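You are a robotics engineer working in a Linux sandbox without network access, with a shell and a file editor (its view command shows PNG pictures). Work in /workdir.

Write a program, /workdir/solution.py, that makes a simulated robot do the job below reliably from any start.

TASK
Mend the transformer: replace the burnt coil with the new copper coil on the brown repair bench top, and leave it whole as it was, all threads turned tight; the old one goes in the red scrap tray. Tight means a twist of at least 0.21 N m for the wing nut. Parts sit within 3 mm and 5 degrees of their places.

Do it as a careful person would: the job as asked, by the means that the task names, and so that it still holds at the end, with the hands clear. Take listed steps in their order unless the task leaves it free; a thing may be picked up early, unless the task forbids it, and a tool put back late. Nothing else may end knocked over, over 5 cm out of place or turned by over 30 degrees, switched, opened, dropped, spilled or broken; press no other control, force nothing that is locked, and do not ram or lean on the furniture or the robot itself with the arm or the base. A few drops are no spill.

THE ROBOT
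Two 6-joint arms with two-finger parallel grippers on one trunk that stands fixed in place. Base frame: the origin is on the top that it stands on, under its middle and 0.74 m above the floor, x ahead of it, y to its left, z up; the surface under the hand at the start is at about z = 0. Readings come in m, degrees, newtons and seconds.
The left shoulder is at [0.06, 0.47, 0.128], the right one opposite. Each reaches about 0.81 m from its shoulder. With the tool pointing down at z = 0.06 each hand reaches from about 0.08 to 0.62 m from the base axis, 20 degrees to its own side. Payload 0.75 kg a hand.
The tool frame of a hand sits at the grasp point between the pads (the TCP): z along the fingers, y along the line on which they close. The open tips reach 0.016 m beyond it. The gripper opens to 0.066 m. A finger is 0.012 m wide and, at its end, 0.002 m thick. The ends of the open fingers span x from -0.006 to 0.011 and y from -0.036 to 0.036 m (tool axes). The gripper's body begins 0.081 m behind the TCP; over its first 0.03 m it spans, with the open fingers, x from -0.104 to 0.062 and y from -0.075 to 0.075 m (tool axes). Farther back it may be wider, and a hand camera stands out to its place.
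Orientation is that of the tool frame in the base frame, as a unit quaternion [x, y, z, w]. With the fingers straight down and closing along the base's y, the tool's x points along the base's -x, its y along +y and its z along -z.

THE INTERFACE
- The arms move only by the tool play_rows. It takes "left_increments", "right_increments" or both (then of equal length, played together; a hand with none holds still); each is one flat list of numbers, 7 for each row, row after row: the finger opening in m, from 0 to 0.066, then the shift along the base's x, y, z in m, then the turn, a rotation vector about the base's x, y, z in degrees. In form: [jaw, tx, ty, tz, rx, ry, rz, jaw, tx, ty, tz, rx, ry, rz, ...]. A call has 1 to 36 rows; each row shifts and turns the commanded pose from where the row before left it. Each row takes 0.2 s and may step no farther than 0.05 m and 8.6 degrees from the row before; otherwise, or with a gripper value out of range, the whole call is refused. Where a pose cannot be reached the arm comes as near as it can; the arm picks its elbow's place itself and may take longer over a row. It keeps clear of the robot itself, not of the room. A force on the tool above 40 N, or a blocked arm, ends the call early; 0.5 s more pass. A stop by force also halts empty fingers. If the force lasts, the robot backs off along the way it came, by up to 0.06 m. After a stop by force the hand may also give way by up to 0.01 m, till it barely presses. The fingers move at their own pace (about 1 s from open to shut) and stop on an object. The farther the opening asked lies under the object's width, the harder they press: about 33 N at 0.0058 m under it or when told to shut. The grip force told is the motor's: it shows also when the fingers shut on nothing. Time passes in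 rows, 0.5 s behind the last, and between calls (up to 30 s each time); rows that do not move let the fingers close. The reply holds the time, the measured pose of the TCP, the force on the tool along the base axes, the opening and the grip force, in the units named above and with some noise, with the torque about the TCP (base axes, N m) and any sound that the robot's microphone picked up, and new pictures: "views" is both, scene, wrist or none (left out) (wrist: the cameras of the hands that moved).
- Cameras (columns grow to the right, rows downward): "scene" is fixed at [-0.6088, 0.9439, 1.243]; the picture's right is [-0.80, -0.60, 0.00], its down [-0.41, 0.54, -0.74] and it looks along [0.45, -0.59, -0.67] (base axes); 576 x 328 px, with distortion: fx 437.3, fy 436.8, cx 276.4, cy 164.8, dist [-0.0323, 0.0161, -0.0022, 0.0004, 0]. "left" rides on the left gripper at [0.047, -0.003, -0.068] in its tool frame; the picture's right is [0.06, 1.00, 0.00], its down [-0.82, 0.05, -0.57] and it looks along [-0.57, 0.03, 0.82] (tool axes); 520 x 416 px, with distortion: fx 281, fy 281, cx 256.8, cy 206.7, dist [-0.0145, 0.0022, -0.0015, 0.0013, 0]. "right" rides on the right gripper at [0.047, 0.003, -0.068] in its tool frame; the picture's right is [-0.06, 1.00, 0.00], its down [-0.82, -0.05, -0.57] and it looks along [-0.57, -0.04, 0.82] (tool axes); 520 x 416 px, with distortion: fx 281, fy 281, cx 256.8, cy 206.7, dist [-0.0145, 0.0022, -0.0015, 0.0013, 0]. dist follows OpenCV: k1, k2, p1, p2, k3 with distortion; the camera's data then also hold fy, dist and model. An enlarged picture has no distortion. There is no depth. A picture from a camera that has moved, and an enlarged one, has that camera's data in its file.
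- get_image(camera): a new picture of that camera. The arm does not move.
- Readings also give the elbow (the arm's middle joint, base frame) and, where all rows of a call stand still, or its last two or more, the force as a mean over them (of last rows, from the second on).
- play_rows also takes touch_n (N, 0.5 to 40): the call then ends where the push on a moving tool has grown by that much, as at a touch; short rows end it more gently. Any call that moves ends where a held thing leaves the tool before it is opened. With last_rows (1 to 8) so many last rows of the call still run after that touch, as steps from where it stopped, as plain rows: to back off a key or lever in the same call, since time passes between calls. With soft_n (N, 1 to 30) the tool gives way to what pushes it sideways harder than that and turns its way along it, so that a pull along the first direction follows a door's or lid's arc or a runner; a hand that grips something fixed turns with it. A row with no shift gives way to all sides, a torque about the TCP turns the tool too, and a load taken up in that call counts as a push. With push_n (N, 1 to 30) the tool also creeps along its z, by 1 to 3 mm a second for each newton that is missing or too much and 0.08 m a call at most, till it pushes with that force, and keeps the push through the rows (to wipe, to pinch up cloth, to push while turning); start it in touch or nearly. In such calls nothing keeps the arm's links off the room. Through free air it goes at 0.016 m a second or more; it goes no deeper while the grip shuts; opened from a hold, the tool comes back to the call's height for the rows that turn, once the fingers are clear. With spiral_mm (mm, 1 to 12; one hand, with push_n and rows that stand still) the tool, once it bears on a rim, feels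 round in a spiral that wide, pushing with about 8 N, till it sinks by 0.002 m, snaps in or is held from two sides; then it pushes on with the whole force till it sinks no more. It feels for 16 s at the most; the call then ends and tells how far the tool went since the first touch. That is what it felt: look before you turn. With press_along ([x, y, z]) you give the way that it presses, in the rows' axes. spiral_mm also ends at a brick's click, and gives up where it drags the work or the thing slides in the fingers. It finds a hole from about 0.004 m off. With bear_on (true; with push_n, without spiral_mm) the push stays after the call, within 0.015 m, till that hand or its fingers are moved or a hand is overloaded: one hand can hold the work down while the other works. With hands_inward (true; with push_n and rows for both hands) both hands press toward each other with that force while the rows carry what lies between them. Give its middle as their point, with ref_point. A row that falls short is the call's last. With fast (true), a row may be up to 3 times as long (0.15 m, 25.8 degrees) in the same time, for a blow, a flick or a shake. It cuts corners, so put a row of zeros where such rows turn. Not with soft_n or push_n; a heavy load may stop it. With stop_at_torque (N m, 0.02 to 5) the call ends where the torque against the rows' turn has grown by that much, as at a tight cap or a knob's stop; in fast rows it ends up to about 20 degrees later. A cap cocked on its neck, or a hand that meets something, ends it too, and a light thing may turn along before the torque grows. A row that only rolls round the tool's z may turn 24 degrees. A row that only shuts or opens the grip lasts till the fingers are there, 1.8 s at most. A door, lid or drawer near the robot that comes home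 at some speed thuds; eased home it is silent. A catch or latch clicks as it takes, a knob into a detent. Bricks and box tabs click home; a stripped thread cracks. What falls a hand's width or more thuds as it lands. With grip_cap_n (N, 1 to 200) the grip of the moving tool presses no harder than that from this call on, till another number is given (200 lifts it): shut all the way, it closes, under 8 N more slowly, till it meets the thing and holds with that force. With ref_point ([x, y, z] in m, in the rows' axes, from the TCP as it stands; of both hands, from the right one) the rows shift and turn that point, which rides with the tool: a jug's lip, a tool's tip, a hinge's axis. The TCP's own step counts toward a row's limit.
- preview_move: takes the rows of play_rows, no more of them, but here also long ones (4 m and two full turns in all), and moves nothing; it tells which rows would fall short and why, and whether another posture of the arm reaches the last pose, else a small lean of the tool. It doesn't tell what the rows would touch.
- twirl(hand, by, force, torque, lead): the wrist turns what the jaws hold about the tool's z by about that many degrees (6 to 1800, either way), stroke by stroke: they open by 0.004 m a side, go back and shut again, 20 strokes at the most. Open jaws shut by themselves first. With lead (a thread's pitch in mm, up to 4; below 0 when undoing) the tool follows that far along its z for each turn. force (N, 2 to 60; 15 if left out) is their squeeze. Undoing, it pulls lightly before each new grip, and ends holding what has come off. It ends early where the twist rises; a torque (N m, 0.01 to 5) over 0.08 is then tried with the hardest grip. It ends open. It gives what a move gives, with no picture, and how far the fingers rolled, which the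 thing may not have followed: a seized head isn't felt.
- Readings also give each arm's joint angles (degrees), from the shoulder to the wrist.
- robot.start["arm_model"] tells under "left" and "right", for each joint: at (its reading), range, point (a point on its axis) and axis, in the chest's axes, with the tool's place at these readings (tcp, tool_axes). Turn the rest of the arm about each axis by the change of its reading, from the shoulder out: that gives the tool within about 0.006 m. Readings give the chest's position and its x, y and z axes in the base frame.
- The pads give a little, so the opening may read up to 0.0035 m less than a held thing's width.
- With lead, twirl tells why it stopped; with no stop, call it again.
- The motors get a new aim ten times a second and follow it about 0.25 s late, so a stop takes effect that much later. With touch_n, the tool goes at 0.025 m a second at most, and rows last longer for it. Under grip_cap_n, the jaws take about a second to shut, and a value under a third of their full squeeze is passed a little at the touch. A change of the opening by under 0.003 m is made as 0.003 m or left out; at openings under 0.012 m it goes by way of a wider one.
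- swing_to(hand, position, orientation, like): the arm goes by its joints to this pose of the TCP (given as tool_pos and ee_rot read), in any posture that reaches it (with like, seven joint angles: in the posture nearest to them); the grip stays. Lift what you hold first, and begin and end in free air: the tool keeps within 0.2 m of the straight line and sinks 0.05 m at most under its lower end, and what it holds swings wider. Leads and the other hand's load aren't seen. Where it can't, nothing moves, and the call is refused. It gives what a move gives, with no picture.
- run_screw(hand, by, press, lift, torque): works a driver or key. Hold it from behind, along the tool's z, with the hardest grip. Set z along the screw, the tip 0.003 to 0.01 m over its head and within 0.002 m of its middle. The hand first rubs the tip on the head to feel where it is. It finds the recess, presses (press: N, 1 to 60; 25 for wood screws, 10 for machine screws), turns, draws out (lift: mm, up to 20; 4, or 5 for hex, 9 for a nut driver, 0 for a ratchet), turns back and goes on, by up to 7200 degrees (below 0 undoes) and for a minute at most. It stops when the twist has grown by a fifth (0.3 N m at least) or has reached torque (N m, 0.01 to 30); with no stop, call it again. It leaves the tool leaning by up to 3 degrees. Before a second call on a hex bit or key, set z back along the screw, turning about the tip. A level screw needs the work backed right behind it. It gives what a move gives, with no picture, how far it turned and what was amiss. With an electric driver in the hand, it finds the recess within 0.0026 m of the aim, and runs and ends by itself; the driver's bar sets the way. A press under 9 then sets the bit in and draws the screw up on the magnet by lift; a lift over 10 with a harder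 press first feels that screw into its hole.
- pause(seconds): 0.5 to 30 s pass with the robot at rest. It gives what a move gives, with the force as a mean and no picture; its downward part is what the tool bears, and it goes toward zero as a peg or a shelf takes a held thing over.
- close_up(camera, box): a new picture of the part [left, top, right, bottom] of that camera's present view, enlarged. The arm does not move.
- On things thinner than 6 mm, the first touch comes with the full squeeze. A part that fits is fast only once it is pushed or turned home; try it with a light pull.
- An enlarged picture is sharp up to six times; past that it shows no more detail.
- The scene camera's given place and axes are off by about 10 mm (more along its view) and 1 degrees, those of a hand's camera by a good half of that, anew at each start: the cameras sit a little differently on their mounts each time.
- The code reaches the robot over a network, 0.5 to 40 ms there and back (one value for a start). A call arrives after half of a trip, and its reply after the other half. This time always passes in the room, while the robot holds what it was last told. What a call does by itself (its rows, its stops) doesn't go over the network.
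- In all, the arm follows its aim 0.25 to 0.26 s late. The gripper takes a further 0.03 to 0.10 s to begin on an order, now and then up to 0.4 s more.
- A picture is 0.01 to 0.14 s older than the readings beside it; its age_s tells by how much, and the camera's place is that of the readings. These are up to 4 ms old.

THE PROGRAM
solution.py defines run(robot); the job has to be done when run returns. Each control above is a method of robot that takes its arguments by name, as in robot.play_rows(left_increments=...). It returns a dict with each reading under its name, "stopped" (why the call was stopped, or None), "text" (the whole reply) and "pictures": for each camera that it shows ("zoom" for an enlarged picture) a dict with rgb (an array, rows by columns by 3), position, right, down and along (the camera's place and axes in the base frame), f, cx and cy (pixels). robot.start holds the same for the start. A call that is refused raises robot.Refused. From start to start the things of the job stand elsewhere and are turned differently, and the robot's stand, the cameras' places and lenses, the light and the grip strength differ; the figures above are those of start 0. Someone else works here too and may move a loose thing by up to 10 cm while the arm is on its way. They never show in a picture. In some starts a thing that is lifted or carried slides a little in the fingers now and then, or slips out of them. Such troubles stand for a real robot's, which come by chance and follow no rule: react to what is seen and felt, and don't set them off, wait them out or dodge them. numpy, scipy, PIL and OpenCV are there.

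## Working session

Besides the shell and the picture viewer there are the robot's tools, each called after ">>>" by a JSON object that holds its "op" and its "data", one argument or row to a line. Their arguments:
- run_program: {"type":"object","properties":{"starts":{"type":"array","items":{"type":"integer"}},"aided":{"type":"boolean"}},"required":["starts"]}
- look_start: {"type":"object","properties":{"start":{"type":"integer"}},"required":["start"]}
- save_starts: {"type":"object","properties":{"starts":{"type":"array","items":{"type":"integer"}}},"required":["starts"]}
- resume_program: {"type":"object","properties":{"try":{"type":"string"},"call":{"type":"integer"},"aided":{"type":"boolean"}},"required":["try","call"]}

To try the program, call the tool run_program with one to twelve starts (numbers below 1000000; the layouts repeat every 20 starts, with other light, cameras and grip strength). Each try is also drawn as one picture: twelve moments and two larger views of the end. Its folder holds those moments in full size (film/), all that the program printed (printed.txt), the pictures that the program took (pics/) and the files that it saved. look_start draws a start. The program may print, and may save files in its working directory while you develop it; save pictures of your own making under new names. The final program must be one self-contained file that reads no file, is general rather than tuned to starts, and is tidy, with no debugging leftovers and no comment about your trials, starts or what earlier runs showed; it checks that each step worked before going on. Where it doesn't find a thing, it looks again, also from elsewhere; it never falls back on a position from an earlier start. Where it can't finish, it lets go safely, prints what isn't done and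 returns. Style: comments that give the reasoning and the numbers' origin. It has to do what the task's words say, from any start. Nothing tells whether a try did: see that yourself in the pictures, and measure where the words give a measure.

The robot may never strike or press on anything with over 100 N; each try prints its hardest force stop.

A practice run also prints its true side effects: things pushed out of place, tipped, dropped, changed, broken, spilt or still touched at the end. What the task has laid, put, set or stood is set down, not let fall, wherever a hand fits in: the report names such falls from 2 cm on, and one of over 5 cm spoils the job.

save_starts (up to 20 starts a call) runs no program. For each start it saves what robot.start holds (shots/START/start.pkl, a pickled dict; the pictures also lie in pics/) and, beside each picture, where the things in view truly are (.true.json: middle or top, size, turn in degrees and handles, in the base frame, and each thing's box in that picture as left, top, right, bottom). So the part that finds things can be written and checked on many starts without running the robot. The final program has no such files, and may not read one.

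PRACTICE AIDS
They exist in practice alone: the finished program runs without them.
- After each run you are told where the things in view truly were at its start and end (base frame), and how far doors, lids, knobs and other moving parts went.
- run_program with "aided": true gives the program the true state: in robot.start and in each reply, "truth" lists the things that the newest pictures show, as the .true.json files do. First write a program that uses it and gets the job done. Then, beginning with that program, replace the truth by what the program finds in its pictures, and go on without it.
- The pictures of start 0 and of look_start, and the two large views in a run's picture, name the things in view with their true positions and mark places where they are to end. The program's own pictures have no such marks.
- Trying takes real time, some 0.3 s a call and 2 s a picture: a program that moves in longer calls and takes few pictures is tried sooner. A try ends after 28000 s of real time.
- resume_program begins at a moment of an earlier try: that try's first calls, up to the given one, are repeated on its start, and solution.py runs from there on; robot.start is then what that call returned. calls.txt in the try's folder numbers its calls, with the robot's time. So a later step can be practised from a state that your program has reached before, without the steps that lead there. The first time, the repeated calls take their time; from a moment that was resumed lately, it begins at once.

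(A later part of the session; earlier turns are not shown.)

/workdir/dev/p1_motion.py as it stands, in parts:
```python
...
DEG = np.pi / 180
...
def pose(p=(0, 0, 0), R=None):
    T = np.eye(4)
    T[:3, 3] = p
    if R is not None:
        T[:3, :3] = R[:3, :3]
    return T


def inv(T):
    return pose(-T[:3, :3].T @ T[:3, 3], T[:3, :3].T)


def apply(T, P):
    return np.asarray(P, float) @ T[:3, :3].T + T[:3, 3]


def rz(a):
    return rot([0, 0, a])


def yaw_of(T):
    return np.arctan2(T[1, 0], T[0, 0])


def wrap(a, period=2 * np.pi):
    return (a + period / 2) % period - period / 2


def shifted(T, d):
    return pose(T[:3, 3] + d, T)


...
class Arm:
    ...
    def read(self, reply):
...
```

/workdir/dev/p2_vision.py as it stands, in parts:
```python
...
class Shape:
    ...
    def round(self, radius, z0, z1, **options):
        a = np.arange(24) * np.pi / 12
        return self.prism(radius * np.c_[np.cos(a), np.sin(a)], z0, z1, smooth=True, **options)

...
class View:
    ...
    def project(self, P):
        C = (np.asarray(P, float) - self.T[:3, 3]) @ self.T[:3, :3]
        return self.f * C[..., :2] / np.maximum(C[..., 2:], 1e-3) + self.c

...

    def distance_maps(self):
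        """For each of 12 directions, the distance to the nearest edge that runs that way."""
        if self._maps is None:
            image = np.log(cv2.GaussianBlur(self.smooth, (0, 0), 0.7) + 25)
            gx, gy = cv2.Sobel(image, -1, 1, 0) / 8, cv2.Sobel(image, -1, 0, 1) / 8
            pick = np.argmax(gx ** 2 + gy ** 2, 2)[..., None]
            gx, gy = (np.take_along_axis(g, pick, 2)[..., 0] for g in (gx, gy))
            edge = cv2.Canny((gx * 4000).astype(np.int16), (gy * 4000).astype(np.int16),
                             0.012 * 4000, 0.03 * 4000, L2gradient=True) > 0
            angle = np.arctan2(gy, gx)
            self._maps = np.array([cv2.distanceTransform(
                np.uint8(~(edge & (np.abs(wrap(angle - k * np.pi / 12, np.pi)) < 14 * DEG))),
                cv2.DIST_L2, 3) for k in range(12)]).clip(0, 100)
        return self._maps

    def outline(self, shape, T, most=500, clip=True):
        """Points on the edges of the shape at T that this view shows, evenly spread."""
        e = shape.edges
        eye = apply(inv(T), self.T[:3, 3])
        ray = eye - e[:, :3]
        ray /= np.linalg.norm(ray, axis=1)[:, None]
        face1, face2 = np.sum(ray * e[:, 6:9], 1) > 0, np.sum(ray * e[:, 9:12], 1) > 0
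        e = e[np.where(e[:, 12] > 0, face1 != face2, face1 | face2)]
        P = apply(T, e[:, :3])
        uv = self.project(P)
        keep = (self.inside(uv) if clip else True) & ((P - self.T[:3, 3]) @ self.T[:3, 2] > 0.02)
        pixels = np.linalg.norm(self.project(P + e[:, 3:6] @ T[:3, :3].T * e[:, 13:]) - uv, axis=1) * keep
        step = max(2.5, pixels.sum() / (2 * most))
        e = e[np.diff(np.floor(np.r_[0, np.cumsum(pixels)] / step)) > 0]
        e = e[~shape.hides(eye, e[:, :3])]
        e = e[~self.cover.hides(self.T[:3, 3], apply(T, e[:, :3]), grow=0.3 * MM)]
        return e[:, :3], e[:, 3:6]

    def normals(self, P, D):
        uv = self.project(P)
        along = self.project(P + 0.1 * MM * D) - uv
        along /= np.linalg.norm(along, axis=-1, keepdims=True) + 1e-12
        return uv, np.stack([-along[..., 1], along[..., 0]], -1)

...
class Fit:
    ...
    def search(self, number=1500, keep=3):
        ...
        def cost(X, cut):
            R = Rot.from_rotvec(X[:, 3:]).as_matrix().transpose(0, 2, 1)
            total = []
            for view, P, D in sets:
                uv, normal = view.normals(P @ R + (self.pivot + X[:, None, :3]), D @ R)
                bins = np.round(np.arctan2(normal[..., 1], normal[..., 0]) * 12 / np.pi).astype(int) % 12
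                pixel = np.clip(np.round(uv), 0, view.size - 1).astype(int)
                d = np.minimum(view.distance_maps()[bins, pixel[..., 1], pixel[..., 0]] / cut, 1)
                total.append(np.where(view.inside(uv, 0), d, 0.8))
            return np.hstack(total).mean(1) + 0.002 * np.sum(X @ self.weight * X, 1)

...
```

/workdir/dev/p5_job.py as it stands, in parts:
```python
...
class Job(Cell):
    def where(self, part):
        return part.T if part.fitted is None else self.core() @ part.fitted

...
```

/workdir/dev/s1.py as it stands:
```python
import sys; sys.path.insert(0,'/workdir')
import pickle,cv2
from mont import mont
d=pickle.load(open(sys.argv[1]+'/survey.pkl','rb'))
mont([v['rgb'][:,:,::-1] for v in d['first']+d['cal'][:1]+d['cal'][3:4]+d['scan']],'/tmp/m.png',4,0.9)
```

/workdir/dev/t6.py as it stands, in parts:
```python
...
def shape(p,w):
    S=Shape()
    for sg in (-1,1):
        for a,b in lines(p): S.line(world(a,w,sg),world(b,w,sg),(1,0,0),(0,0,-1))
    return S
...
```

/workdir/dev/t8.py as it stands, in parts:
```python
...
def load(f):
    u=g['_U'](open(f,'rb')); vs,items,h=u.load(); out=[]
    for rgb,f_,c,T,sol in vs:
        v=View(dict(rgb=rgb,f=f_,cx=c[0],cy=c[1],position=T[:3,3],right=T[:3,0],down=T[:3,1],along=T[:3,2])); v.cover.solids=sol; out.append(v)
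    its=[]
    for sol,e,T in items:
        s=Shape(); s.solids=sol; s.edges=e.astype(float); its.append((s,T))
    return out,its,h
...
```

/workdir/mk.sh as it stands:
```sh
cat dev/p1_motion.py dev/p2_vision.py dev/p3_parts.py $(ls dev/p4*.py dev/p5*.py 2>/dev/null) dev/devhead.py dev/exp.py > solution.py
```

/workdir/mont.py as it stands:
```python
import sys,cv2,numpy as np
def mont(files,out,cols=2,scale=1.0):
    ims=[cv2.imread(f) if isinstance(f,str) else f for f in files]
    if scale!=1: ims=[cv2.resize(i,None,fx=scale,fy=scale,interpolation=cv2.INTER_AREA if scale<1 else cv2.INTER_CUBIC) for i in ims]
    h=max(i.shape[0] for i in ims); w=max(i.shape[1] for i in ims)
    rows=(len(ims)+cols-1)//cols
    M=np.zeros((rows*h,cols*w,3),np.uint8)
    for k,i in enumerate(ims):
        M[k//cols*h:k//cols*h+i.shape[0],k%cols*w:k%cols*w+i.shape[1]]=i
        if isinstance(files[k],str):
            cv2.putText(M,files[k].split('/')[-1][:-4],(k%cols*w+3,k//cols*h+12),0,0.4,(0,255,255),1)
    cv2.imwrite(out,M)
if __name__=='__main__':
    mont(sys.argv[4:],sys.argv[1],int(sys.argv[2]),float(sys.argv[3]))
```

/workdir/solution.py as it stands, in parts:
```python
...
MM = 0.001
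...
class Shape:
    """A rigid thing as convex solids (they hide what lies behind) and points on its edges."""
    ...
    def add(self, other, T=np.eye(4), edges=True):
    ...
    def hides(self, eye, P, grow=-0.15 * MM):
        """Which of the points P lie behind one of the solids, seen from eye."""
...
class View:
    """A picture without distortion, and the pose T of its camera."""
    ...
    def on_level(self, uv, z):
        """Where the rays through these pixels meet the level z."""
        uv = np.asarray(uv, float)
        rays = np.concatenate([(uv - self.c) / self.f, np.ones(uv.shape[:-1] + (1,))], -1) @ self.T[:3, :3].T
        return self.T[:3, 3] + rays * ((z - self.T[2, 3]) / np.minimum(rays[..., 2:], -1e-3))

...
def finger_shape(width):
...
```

View /workdir/start0/pics/000_scene.png

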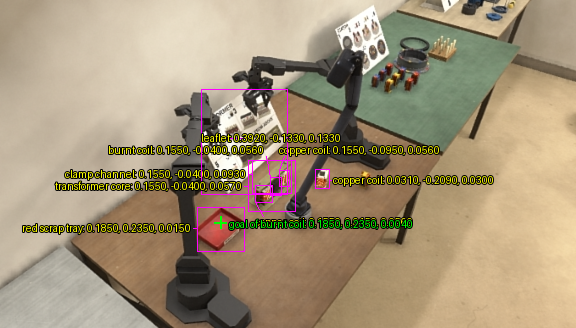

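```bash
cd /workdir && python3 dev/s1.py runs/029_start2 && cat dev/logwrap.py && python3 -c "
import pickle,glob,numpy as np
np.set_printoptions(precision=3,suppress=True,linewidth=200)
for r in sorted(glob.glob('runs/0[23][890]_start*/survey.pkl'),key=lambda s:int(s.split('start')[1].split('/')[0])):
    d=pickle.load(open(r,'rb')); t=d['truth']
    print(r.split('/')[1], *[(k[:6],np.array(v['centre'][:2]).round(3).tolist(),round(v['yaw'])) for k,v in t.items() if k in('clamp channel','copper coil','leaflet','red scrap tray')])
print(t.keys())
"
```

```text
import pickle, numpy as np
class Logged:
    """dev only: keeps every call and reply"""
    def __init__(s, robot):
        s._r=robot; s.base=0; s.start=robot.start; s.Refused=robot.Refused; s.log=[('start',{},s._strip(robot.start))]
    def _strip(s,r):
        r=dict(r); r['pictures']={c:{k:v for k,v in p.items() if k!='rgb'} for c,p in r.get('pictures',{}).items()}
        return r
    def __getattr__(s,name):
        f=getattr(s._r,name)
        def call(**kw):
            r=f(**kw); s.log.append((name,kw,s._strip(r))); return r
        return call
    def save(s):
        pickle.dump(s.log,open('log.pkl','wb'))
029_start0 ('copper', [0.031, -0.209], -157) ('clamp ', [0.155, -0.04], -90) ('red sc', [0.185, 0.235], -90) ('leafle', [0.392, -0.133], -88)
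029_start1 ('copper', [0.2, -0.216], -18) ('clamp ', [0.255, 0.01], -90) ('red sc', [0.285, 0.285], -90) ('leafle', [0.508, 0.052], -94)
029_start2 ('copper', [0.077, -0.316], -47) ('clamp ', [0.155, -0.04], -90) ('red sc', [0.185, 0.235], -90) ('leafle', [0.4, -0.2], -76)
030_start3 ('copper', [0.052, -0.159], -130) ('clamp ', [0.155, -0.04], -90) ('red sc', [0.185, 0.235], -90) ('leafle', [0.406, -0.135], -106)
029_start4 ('copper', [0.122, -0.266], 55) ('clamp ', [0.105, -0.09], -90) ('red sc', [0.135, 0.185], -90) ('leafle', [0.305, -0.274], -100)
029_start5 ('copper', [0.317, -0.06], -166) ('clamp ', [0.205, 0.01], -90) ('red sc', [0.235, 0.285], -90) ('leafle', [0.482, -0.03], -83)
029_start6 ('copper', [0.107, -0.167], 116) ('clamp ', [0.155, 0.01], -90) ('red sc', [0.185, 0.285], -90) ('leafle', [0.366, -0.168], -102)
029_start7 ('copper', [0.097, -0.31], 82) ('clamp ', [0.205, -0.04], -90) ('red sc', [0.235, 0.235], -90) ('leafle', [0.436, -0.092], -101)
029_start8 ('copper', [-0.042, -0.162], 56) ('clamp ', [0.155, -0.04], -90) ('red sc', [0.185, 0.235], -90) ('leafle', [0.448, 0.033], -97)
029_start9 ('copper', [-0.174, -0.218], -142) ('clamp ', [0.105, -0.09], -90) ('red sc', [0.135, 0.185], -90) ('leafle', [0.383, -0.009], -79)
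029_start10 ('copper', [0.048, -0.107], 100) ('clamp ', [0.155, -0.04], -90) ('red sc', [0.185, 0.235], -90) ('leafle', [0.336, -0.143], -94)
030_start11 ('copper', [-0.037, -0.133], 14) ('clamp ', [0.155, -0.04], -90) ('red sc', [0.185, 0.235], -90) ('leafle', [0.353, -0.127], -100)
028_start12 ('copper', [0.018, -0.11], 168) ('clamp ', [0.255, 0.06], -90) ('red sc', [0.285, 0.335], -90) ('leafle', [0.484, 0.09], -86)
030_start13 ('copper', [0.08, -0.201], -7) ('clamp ', [0.155, -0.04], -90) ('red sc', [0.185, 0.235], -90) ('leafle', [0.398, -0.097], -96)
028_start14 ('copper', [0.195, -0.374], -38) ('clamp ', [0.255, -0.04], -90) ('red sc', [0.285, 0.235], -90) ('leafle', [0.454, -0.175], -90)
030_start15 ('copper', [0.103, -0.25], -10) ('clamp ', [0.105, -0.04], -90) ('red sc', [0.135, 0.235], -90) ('leafle', [0.357, -0.127], -92)
030_start16 ('copper', [0.004, -0.237], -86) ('clamp ', [0.105, -0.09], -90) ('red sc', [0.135, 0.185], -90) ('leafle', [0.307, -0.207], -95)
030_start17 ('copper', [0.189, -0.233], -156) ('clamp ', [0.205, -0.04], -90) ('red sc', [0.235, 0.235], -90) ('leafle', [0.466, 0.028], -99)
030_start18 ('copper', [-0.026, -0.24], 18) ('clamp ', [0.205, -0.09], -90) ('red sc', [0.235, 0.185], -90) ('leafle', [0.468, -0.118], -96)
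030_start19 ('copper', [0.04, -0.221], -54) ('clamp ', [0.105, -0.04], -90) ('red sc', [0.135, 0.235], -90) ('leafle', [0.276, -0.168], -93)
dict_keys(['copper coil', 'laminated bar', 'clamp channel', 'wing nut', 'burnt coil', 'red scrap tray', 'leaflet', 'transformer core', 'yellow wound tooth'])
```

View /tmp/m.png

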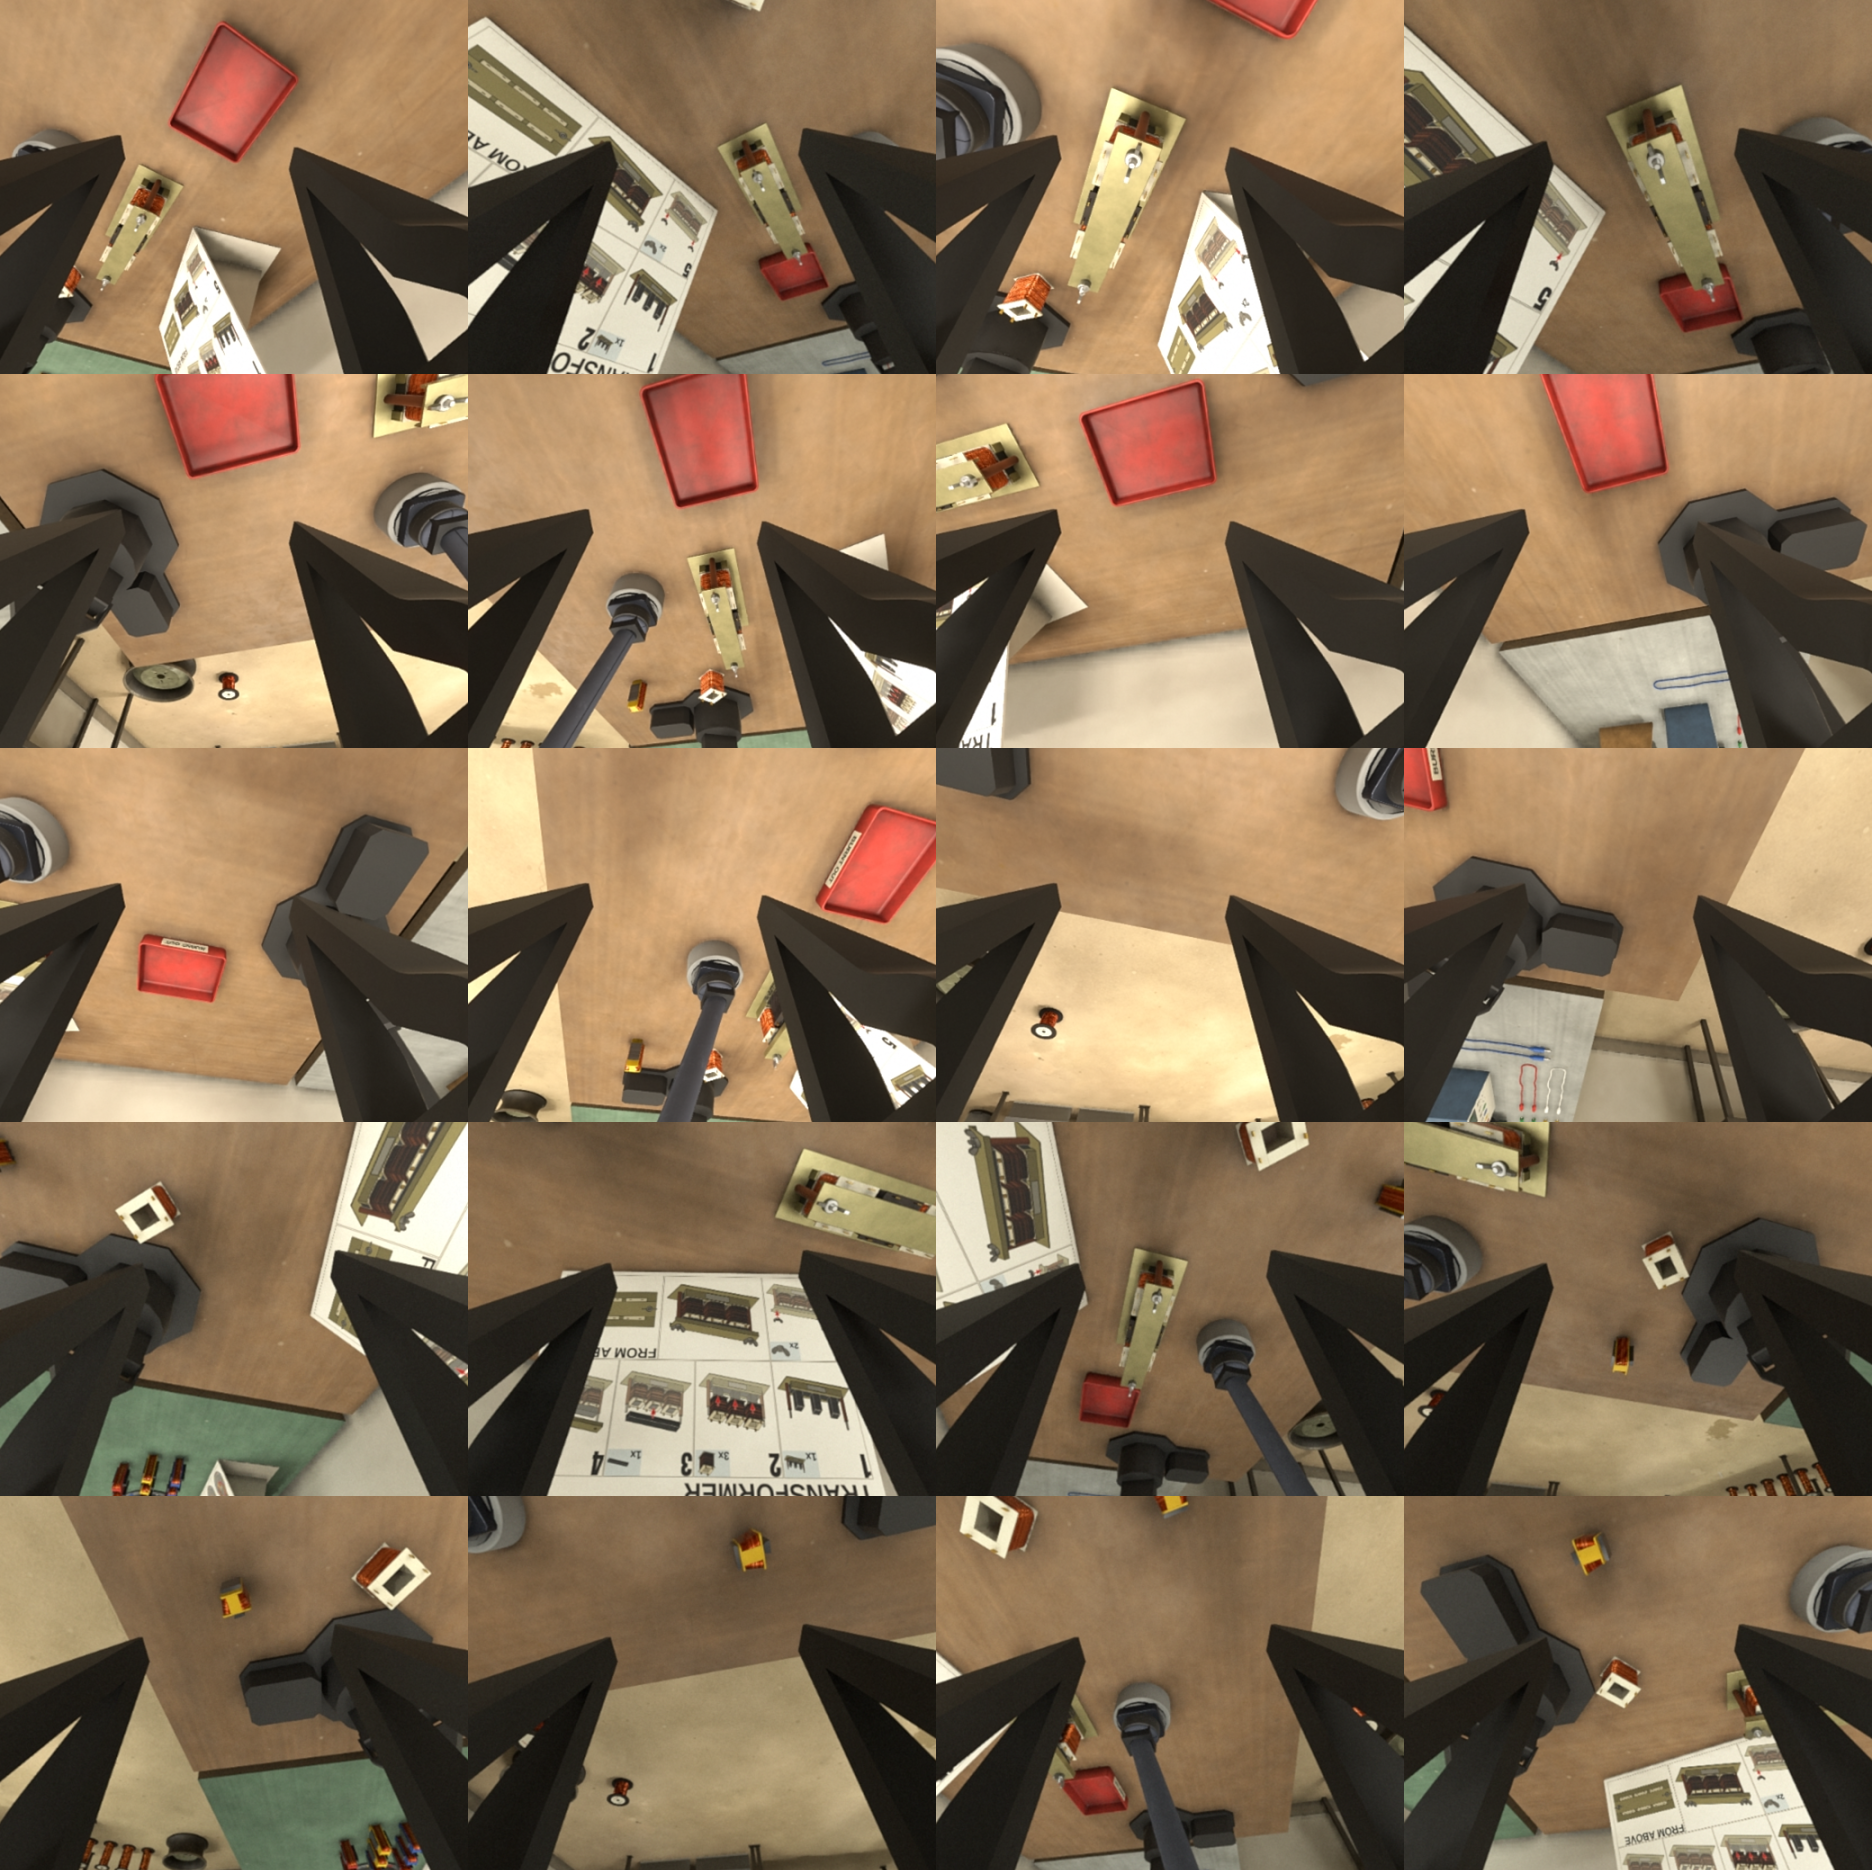

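```bash
cd /workdir && cat > dev/sv.py <<'EOF'
import sys,runpy,pickle,glob,time; sys.path.insert(0,"/workdir")
g=runpy.run_path('/workdir/solution.py'); globals().update({k:v for k,v in g.items() if not k.startswith('__')})
from mont import mont
RUNS={int(r.split('start')[1].split('/')[0]):r for r in glob.glob('/workdir/runs/0[23][890]_start*/survey.pkl')}
def unpack(p):
    T=p['T']; v=View(dict(rgb=p['rgb'],f=p['f'],cx=p['c'][0],cy=p['c'][1],position=T[:3,3],right=T[:3,0],down=T[:3,1],along=T[:3,2]))
    v.cover=Shape().add(finger_shape(p['width']),p['tool'],edges=False); v.side=p['side']; v.tool=p['tool']; return v
def survey(n):
    d=pickle.load(open(RUNS[n],'rb'))
    for k in('first','cal','scan'): d[k]=[unpack(p) for p in d[k]]
    return d
EOF
cat > dev/b1.py <<'EOF'
from sv import *
for n in range(20):
    d=survey(n); cx=d['truth']['clamp channel']['centre'][0]
    for side in('left','right'):
        B,F=[],[]
        meds=[]
        for v in d['scan']:
            if v.side!=side: continue
            uv=np.stack(np.meshgrid(np.arange(4,516,6),np.arange(4,412,6)),-1).reshape(-1,2)
            P=v.on_level(uv,0); ok=~v.cover.hides(v.T[:3,3],P,grow=3*MM)
            c=np.log(v.smooth[uv[:,1],uv[:,0]]+2); f=np.c_[c[:,0]-c[:,1],c[:,1]-c[:,2],c[:,1]]
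            b=ok&(P[:,0]>cx-0.42)&(P[:,0]<cx+0.1)&(abs(P[:,1])<0.35)
            B.append(f[b]); meds.append(np.median(f[b],0)); F.append(f[ok&(P[:,0]<cx-0.5)&(P[:,0]>cx-0.75)&(abs(P[:,1])<0.35)])
        B,F=np.vstack(B),np.vstack(F)
        print(n,side[0],'bench',*np.percentile(B,[20,50,80],axis=0).T,'floor',*np.percentile(F,[20,50,80],axis=0).T,'medspread',np.ptp(meds,axis=0))
EOF
cd dev && python3 b1.py
```

```text
0 l bench [0.19 0.2  0.23] [0.2  0.26 0.29] [4.77 5.02 5.14] floor [0.07 0.11 0.14] [0.23 0.25 0.25] [5.24 5.37 5.47] medspread [0.01 0.04 0.23]
0 r bench [0.2  0.23 0.25] [0.33 0.35 0.37] [4.66 4.87 5.01] floor [0.15 0.16 0.17] [0.32 0.33 0.34] [5.2  5.25 5.29] medspread [0.03 0.02 0.3 ]
1 l bench [0.23 0.24 0.25] [0.24 0.26 0.28] [4.39 4.52 4.63] floor [0.13 0.14 0.14] [0.22 0.22 0.23] [4.87 4.93 5.06] medspread [0.01 0.02 0.24]
1 r bench [0.17 0.19 0.2 ] [0.22 0.24 0.26] [4.77 4.89 4.95] floor [0.1 0.1 0.1] [0.19 0.2  0.2 ] [5.25 5.29 5.31] medspread [0.01 0.02 0.13]
2 l bench [0.22 0.23 0.25] [0.27 0.32 0.34] [4.75 5.04 5.13] floor [0.1  0.14 0.15] [0.27 0.28 0.28] [5.3  5.39 5.44] medspread [0.01 0.03 0.12]
2 r bench [0.2  0.22 0.23] [0.3  0.32 0.34] [4.53 4.67 4.8 ] floor [0.12 0.12 0.12] [0.28 0.29 0.3 ] [4.97 5.05 5.12] medspread [0.01 0.01 0.22]
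3 l bench [0.18 0.19 0.22] [0.11 0.17 0.2 ] [4.7  4.99 5.08] floor [0.11 0.11 0.12] [0.16 0.17 0.17] [5.29 5.33 5.38] medspread [0.01 0.03 0.1 ]
3 r bench [0.2  0.22 0.23] [0.19 0.21 0.23] [4.77 4.92 5.04] floor [0.14 0.14 0.14] [0.18 0.18 0.19] [5.16 5.27 5.33] medspread [0.02 0.02 0.25]
4 l bench [0.15 0.16 0.18] [0.18 0.22 0.24] [4.81 5.03 5.13] floor [0.02 0.05 0.07] [0.15 0.18 0.19] [5.32 5.4  5.45] medspread [0.02 0.04 0.22]
4 r bench [0.18 0.21 0.22] [0.22 0.24 0.26] [4.7  4.82 4.94] floor [0.11 0.11 0.12] [0.2  0.21 0.22] [5.24 5.3  5.35] medspread [0.02 0.02 0.18]
5 l bench [0.2  0.21 0.22] [0.2  0.23 0.25] [4.87 5.07 5.17] floor [0.06 0.08 0.1 ] [0.16 0.17 0.18] [5.4  5.44 5.48] medspread [0.01 0.03 0.24]
5 r bench [0.26 0.28 0.29] [0.28 0.31 0.33] [5.07 5.19 5.27] floor [-0.    0.    0.08] [0.13 0.22 0.25] [5.47 5.55 5.55] medspread [0.03 0.03 0.24]
6 l bench [0.15 0.16 0.18] [0.2  0.24 0.27] [4.63 4.93 5.03] floor [0.08 0.08 0.08] [0.21 0.21 0.22] [5.16 5.22 5.26] medspread [0.01 0.03 0.15]
6 r bench [0.18 0.19 0.21] [0.26 0.28 0.3 ] [4.63 4.76 4.88] floor [0.1  0.11 0.11] [0.25 0.26 0.26] [5.01 5.05 5.08] medspread [0.01 0.01 0.17]
7 l bench [0.2  0.22 0.23] [0.26 0.3  0.32] [4.72 4.92 4.98] floor [0.09 0.1  0.11] [0.23 0.24 0.25] [5.33 5.37 5.41] medspread [0.02 0.04 0.2 ]
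7 r bench [0.2  0.22 0.23] [0.27 0.29 0.31] [4.73 4.87 4.98] floor [0.12 0.13 0.13] [0.24 0.25 0.25] [5.3  5.34 5.39] medspread [0.03 0.02 0.31]
8 l bench [0.22 0.23 0.25] [0.25 0.3  0.32] [4.64 4.93 5.04] floor [0.04 0.06 0.09] [0.19 0.21 0.23] [5.34 5.38 5.45] medspread [0.03 0.04 0.33]
8 r bench [0.21 0.22 0.24] [0.28 0.31 0.33] [5.07 5.2  5.29] floor [-0.  0.  0.] [0.03 0.09 0.17] [5.54 5.55 5.55] medspread [0.03 0.02 0.34]
9 l bench [0.16 0.17 0.19] [0.18 0.22 0.24] [4.79 4.98 5.07] floor [0.06 0.08 0.09] [0.18 0.19 0.2 ] [5.33 5.42 5.48] medspread [0.03 0.04 0.36]
9 r bench [0.18 0.2  0.22] [0.24 0.27 0.29] [4.68 4.84 4.95] floor [0.12 0.13 0.13] [0.22 0.23 0.24] [5.19 5.25 5.28] medspread [0.02 0.02 0.19]
10 l bench [0.23 0.24 0.27] [0.23 0.28 0.3 ] [4.71 4.96 5.06] floor [0.16 0.17 0.17] [0.25 0.25 0.26] [5.18 5.25 5.3 ] medspread [0.01 0.03 0.15]
10 r bench [0.19 0.21 0.23] [0.25 0.27 0.29] [4.51 4.68 4.79] floor [0.12 0.13 0.14] [0.24 0.25 0.26] [4.9  4.98 5.06] medspread [0.02 0.02 0.15]
11 l bench [0.15 0.17 0.19] [0.15 0.22 0.24] [4.55 4.86 4.93] floor [0.06 0.07 0.08] [0.17 0.18 0.18] [5.32 5.36 5.38] medspread [0.02 0.03 0.18]
11 r bench [0.17 0.19 0.2 ] [0.22 0.24 0.26] [4.48 4.61 4.71] floor [0.09 0.09 0.1 ] [0.19 0.2  0.2 ] [5.09 5.17 5.22] medspread [0.02 0.02 0.27]
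12 l bench [0.15 0.17 0.18] [0.24 0.26 0.27] [4.79 4.93 5.02] floor [0.08 0.09 0.09] [0.21 0.22 0.23] [5.22 5.28 5.33] medspread [0.02 0.02 0.27]
12 r bench [0.17 0.18 0.19] [0.25 0.27 0.28] [4.76 4.85 4.93] floor [0.1  0.11 0.11] [0.22 0.23 0.23] [5.15 5.18 5.24] medspread [0.01 0.02 0.15]
13 l bench [0.23 0.25 0.28] [0.21 0.26 0.28] [4.55 4.84 4.96] floor [0.15 0.16 0.16] [0.24 0.25 0.25] [4.98 5.02 5.06] medspread [0.02 0.02 0.21]
13 r bench [0.24 0.25 0.27] [0.24 0.26 0.28] [4.52 4.69 4.81] floor [0.15 0.16 0.16] [0.24 0.25 0.25] [4.82 4.88 4.92] medspread [0.01 0.01 0.13]
14 l bench [0.2  0.21 0.22] [0.24 0.26 0.28] [4.51 4.65 4.77] floor [0.11 0.12 0.12] [0.23 0.24 0.24] [4.97 5.02 5.11] medspread [0.02 0.02 0.28]
14 r bench [0.19 0.2  0.21] [0.24 0.25 0.27] [4.43 4.55 4.65] floor [0.1  0.11 0.11] [0.24 0.25 0.25] [4.81 4.88 4.94] medspread [0.01 0.02 0.18]
15 l bench [0.14 0.16 0.19] [0.18 0.25 0.27] [4.71 4.95 5.06] floor [0.07 0.07 0.08] [0.23 0.24 0.25] [5.24 5.29 5.34] medspread [0.02 0.03 0.14]
15 r bench [0.16 0.18 0.19] [0.23 0.25 0.27] [4.59 4.77 4.87] floor [0.09 0.09 0.09] [0.26 0.26 0.27] [5.07 5.15 5.21] medspread [0.02 0.02 0.22]
16 l bench [0.18 0.2  0.22] [0.28 0.33 0.35] [4.73 4.9  4.99] floor [0.07 0.09 0.11] [0.26 0.28 0.29] [5.3  5.35 5.42] medspread [0.03 0.05 0.16]
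16 r bench [0.24 0.26 0.27] [0.32 0.35 0.37] [4.62 4.76 4.87] floor [0.17 0.17 0.18] [0.31 0.32 0.33] [5.11 5.17 5.21] medspread [0.02 0.02 0.14]
17 l bench [0.19 0.2  0.22] [0.19 0.22 0.24] [4.62 4.85 4.95] floor [0.12 0.12 0.12] [0.18 0.18 0.19] [5.14 5.18 5.23] medspread [0.03 0.03 0.35]
17 r bench [0.18 0.2  0.21] [0.19 0.21 0.23] [4.76 4.9  4.99] floor [0.11 0.12 0.12] [0.17 0.18 0.18] [5.18 5.22 5.26] medspread [0.02 0.02 0.17]
18 l bench [0.18 0.19 0.21] [0.22 0.25 0.27] [4.8  4.96 5.06] floor [0.11 0.12 0.12] [0.2  0.21 0.21] [5.19 5.24 5.3 ] medspread [0.02 0.02 0.28]
18 r bench [0.18 0.19 0.21] [0.23 0.25 0.26] [4.7  4.84 4.95] floor [0.11 0.11 0.11] [0.2  0.21 0.21] [5.09 5.14 5.17] medspread [0.02 0.01 0.26]
19 l bench [0.19 0.21 0.24] [0.15 0.25 0.27] [4.61 4.87 4.97] floor [0.1  0.12 0.13] [0.21 0.22 0.23] [5.23 5.27 5.33] medspread [0.02 0.04 0.18]
19 r bench [0.17 0.21 0.22] [0.23 0.26 0.29] [4.46 4.61 4.71] floor [0.12 0.12 0.12] [0.23 0.23 0.25] [4.93 5.   5.07] medspread [0.05 0.03 0.2 ]
```

```bash
cd /workdir && python3 - <<'EOF'
import re
s=open('dev/p2_vision.py').read()
s=s.replace('''    def distance_maps(self):''','''    def sample(self, image, P):
        """The values of an image of this view's size at the points P; zero outside it."""
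        uv = self.project(P)
        inside = self.inside(uv, 0) & ((P - self.T[:3, 3]) @ self.T[:3, 2] > 0.02)
        pixel = np.where(inside[..., None], np.round(uv), 0).astype(int)
        return (image[pixel[..., 1], pixel[..., 0]].T * inside.T).T

    def bench(self):
        """Two masks: the pixels that show bare bench, and those that show something else."""
        coarse = self.size // 4
        uv = np.stack(np.meshgrid(*[4 * np.arange(n) + 1.5 for n in coarse]), -1).reshape(-1, 2)
        P = self.on_level(uv, 0.0)
        free = ~self.cover.hides(self.T[:3, 3], P, grow=2 * MM)
        r, g, b = np.log(cv2.GaussianBlur(self.smooth, (0, 0), 1.2) + 2).transpose(2, 0, 1)
        colour = np.dstack([r - g, g - b, g])
        samples = cv2.resize(colour, tuple(coarse), interpolation=cv2.INTER_AREA).reshape(-1, 3)
        under = free & (np.abs(P[:, 0] - 0.05) < 0.22) & (np.abs(P[:, 1]) < 0.45) & (np.abs(samples[:, 0] - 0.21) < 0.1)
        free = cv2.resize(np.uint8(free.reshape(coarse[::-1])), tuple(self.size), interpolation=cv2.INTER_NEAREST) > 0
        if under.sum() < 200:
            return np.zeros_like(free), free
        off = colour - np.median(samples[under], 0)
        bare = (np.abs(off[..., 0]) < 0.05) & (np.abs(off[..., 1]) < 0.12) & (off[..., 2] > -0.6) & (off[..., 2] < 0.35)
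        bare = cv2.medianBlur(np.uint8(bare), 5) > 0
        return free & bare, free & ~bare

    def edge_cost(self, P, D, cut):
        """How far (0 to 1, at cut pixels) edge points P that run along D lie from the picture's edges."""
        uv, normal = self.normals(P, D)
        bins = np.round(np.arctan2(normal[..., 1], normal[..., 0]) * 12 / np.pi).astype(int) % 12
        pixel = np.clip(np.round(uv), 0, self.size - 1).astype(int)
        d = np.minimum(self.distance_maps()[bins, pixel[..., 1], pixel[..., 0]] / cut, 1)
        return np.where(self.inside(uv, 0), d, 0.8)

    def distance_maps(self):''')
s=s.replace('''            total = []
            for view, P, D in sets:
                uv, normal = view.normals(P @ R + (self.pivot + X[:, None, :3]), D @ R)
                bins = np.round(np.arctan2(normal[..., 1], normal[..., 0]) * 12 / np.pi).astype(int) % 12
                pixel = np.clip(np.round(uv), 0, view.size - 1).astype(int)
                d = np.minimum(view.distance_maps()[bins, pixel[..., 1], pixel[..., 0]] / cut, 1)
                total.append(np.where(view.inside(uv, 0), d, 0.8))
''','''            total = [view.edge_cost(P @ R + (self.pivot + X[:, None, :3]), D @ R, cut) for view, P, D in sets]
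''')
s=s.replace('''    def outline(self, shape, T, most=500, clip=True):''','''    def outline(self, shape, T, most=500, whole=False):''')
s=s.replace('''        keep = (self.inside(uv) if clip else True) &''','''        keep = (whole | self.inside(uv)) &''')
s=s.replace('''        e = e[~self.cover.hides(self.T[:3, 3], apply(T, e[:, :3]), grow=0.3 * MM)]
''','''        if not whole:
            e = e[~self.cover.hides(self.T[:3, 3], apply(T, e[:, :3]), grow=0.3 * MM)]
''')
s+='''

def hunt(shape, view, rest, centre, radius, keep=4):
    """The likeliest poses of a shape that lies as rest has it, anywhere near the centre and turned any way."""
    corners = apply(rest, shape.edges[:, :3])
    middle, reach = (corners.min(0) + corners.max(0)) / 2, np.ptp(corners[:, :2], axis=0).max() / 2
    # Steps of 4 pixels, along the bench and at the shape's ends as it turns.
    step = 4 * (view.T[2, 3] - middle[2]) / view.f
    line = np.arange(-radius, radius, step)
    spots = np.stack(np.meshgrid(line, line, 0.0), -1).reshape(-1, 3)
    spots = spots[np.hypot(*spots.T[:2]) < radius] + [*centre[:2], 0]
    spots = spots[view.sample(view.bench()[1], spots + [0, 0, middle[2]])]
    # Within one patch the camera sees much the same edges of it.
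    patch = np.unique(np.round(spots / (20 * step)), axis=0, return_inverse=True)[1].ravel()
    found = []
    for yaw in np.linspace(0, np.pi, 2 + int(np.pi * reach / step / 1.5), endpoint=False):
        turned = pose(R=rz(yaw)) @ pose([-middle[0], -middle[1], 0]) @ rest
        for k in np.unique(patch):
            here = spots[patch == k]
            P, D = view.outline(shape, shifted(turned, here.mean(0)), most=50, whole=True)
            if len(P) > 12:
                cost = view.edge_cost(apply(turned, P) + here[:, None], D @ turned[:3, :3].T, 5.0).mean(1)
                found.append((cost.min(), shifted(turned, here[cost.argmin()])))
    best = []
    for _, T in sorted(found, key=lambda pair: pair[0]):
        if len(best) < keep and all(np.linalg.norm(apply(T, middle) - apply(S, middle)) > reach / 2
                                    or abs(wrap(yaw_of(T @ inv(S)), np.pi)) > 25 * DEG for S in best):
            best.append(T)
    return best
'''
open('dev/p2_vision.py','w').write(s)
EOF
sh mk.sh; cat > dev/b2.py <<'EOF'
from sv import *
ims=[]
for n in map(int,sys.argv[1:]):
    d=survey(n)
    for v in d['first']+d['scan'][1:16:2][:6]:
        bare,other=v.bench(); im=v.rgb[:,:,::-1].copy(); im[bare]=im[bare]*0.5+np.array([0,110,0]); im[~bare&~other]=(90,0,0); ims.append(im)
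mont(ims,'/tmp/m.png',6,0.62)
EOF
cd dev && python3 b2.py 3 8 19
```

```text
(no output)
```

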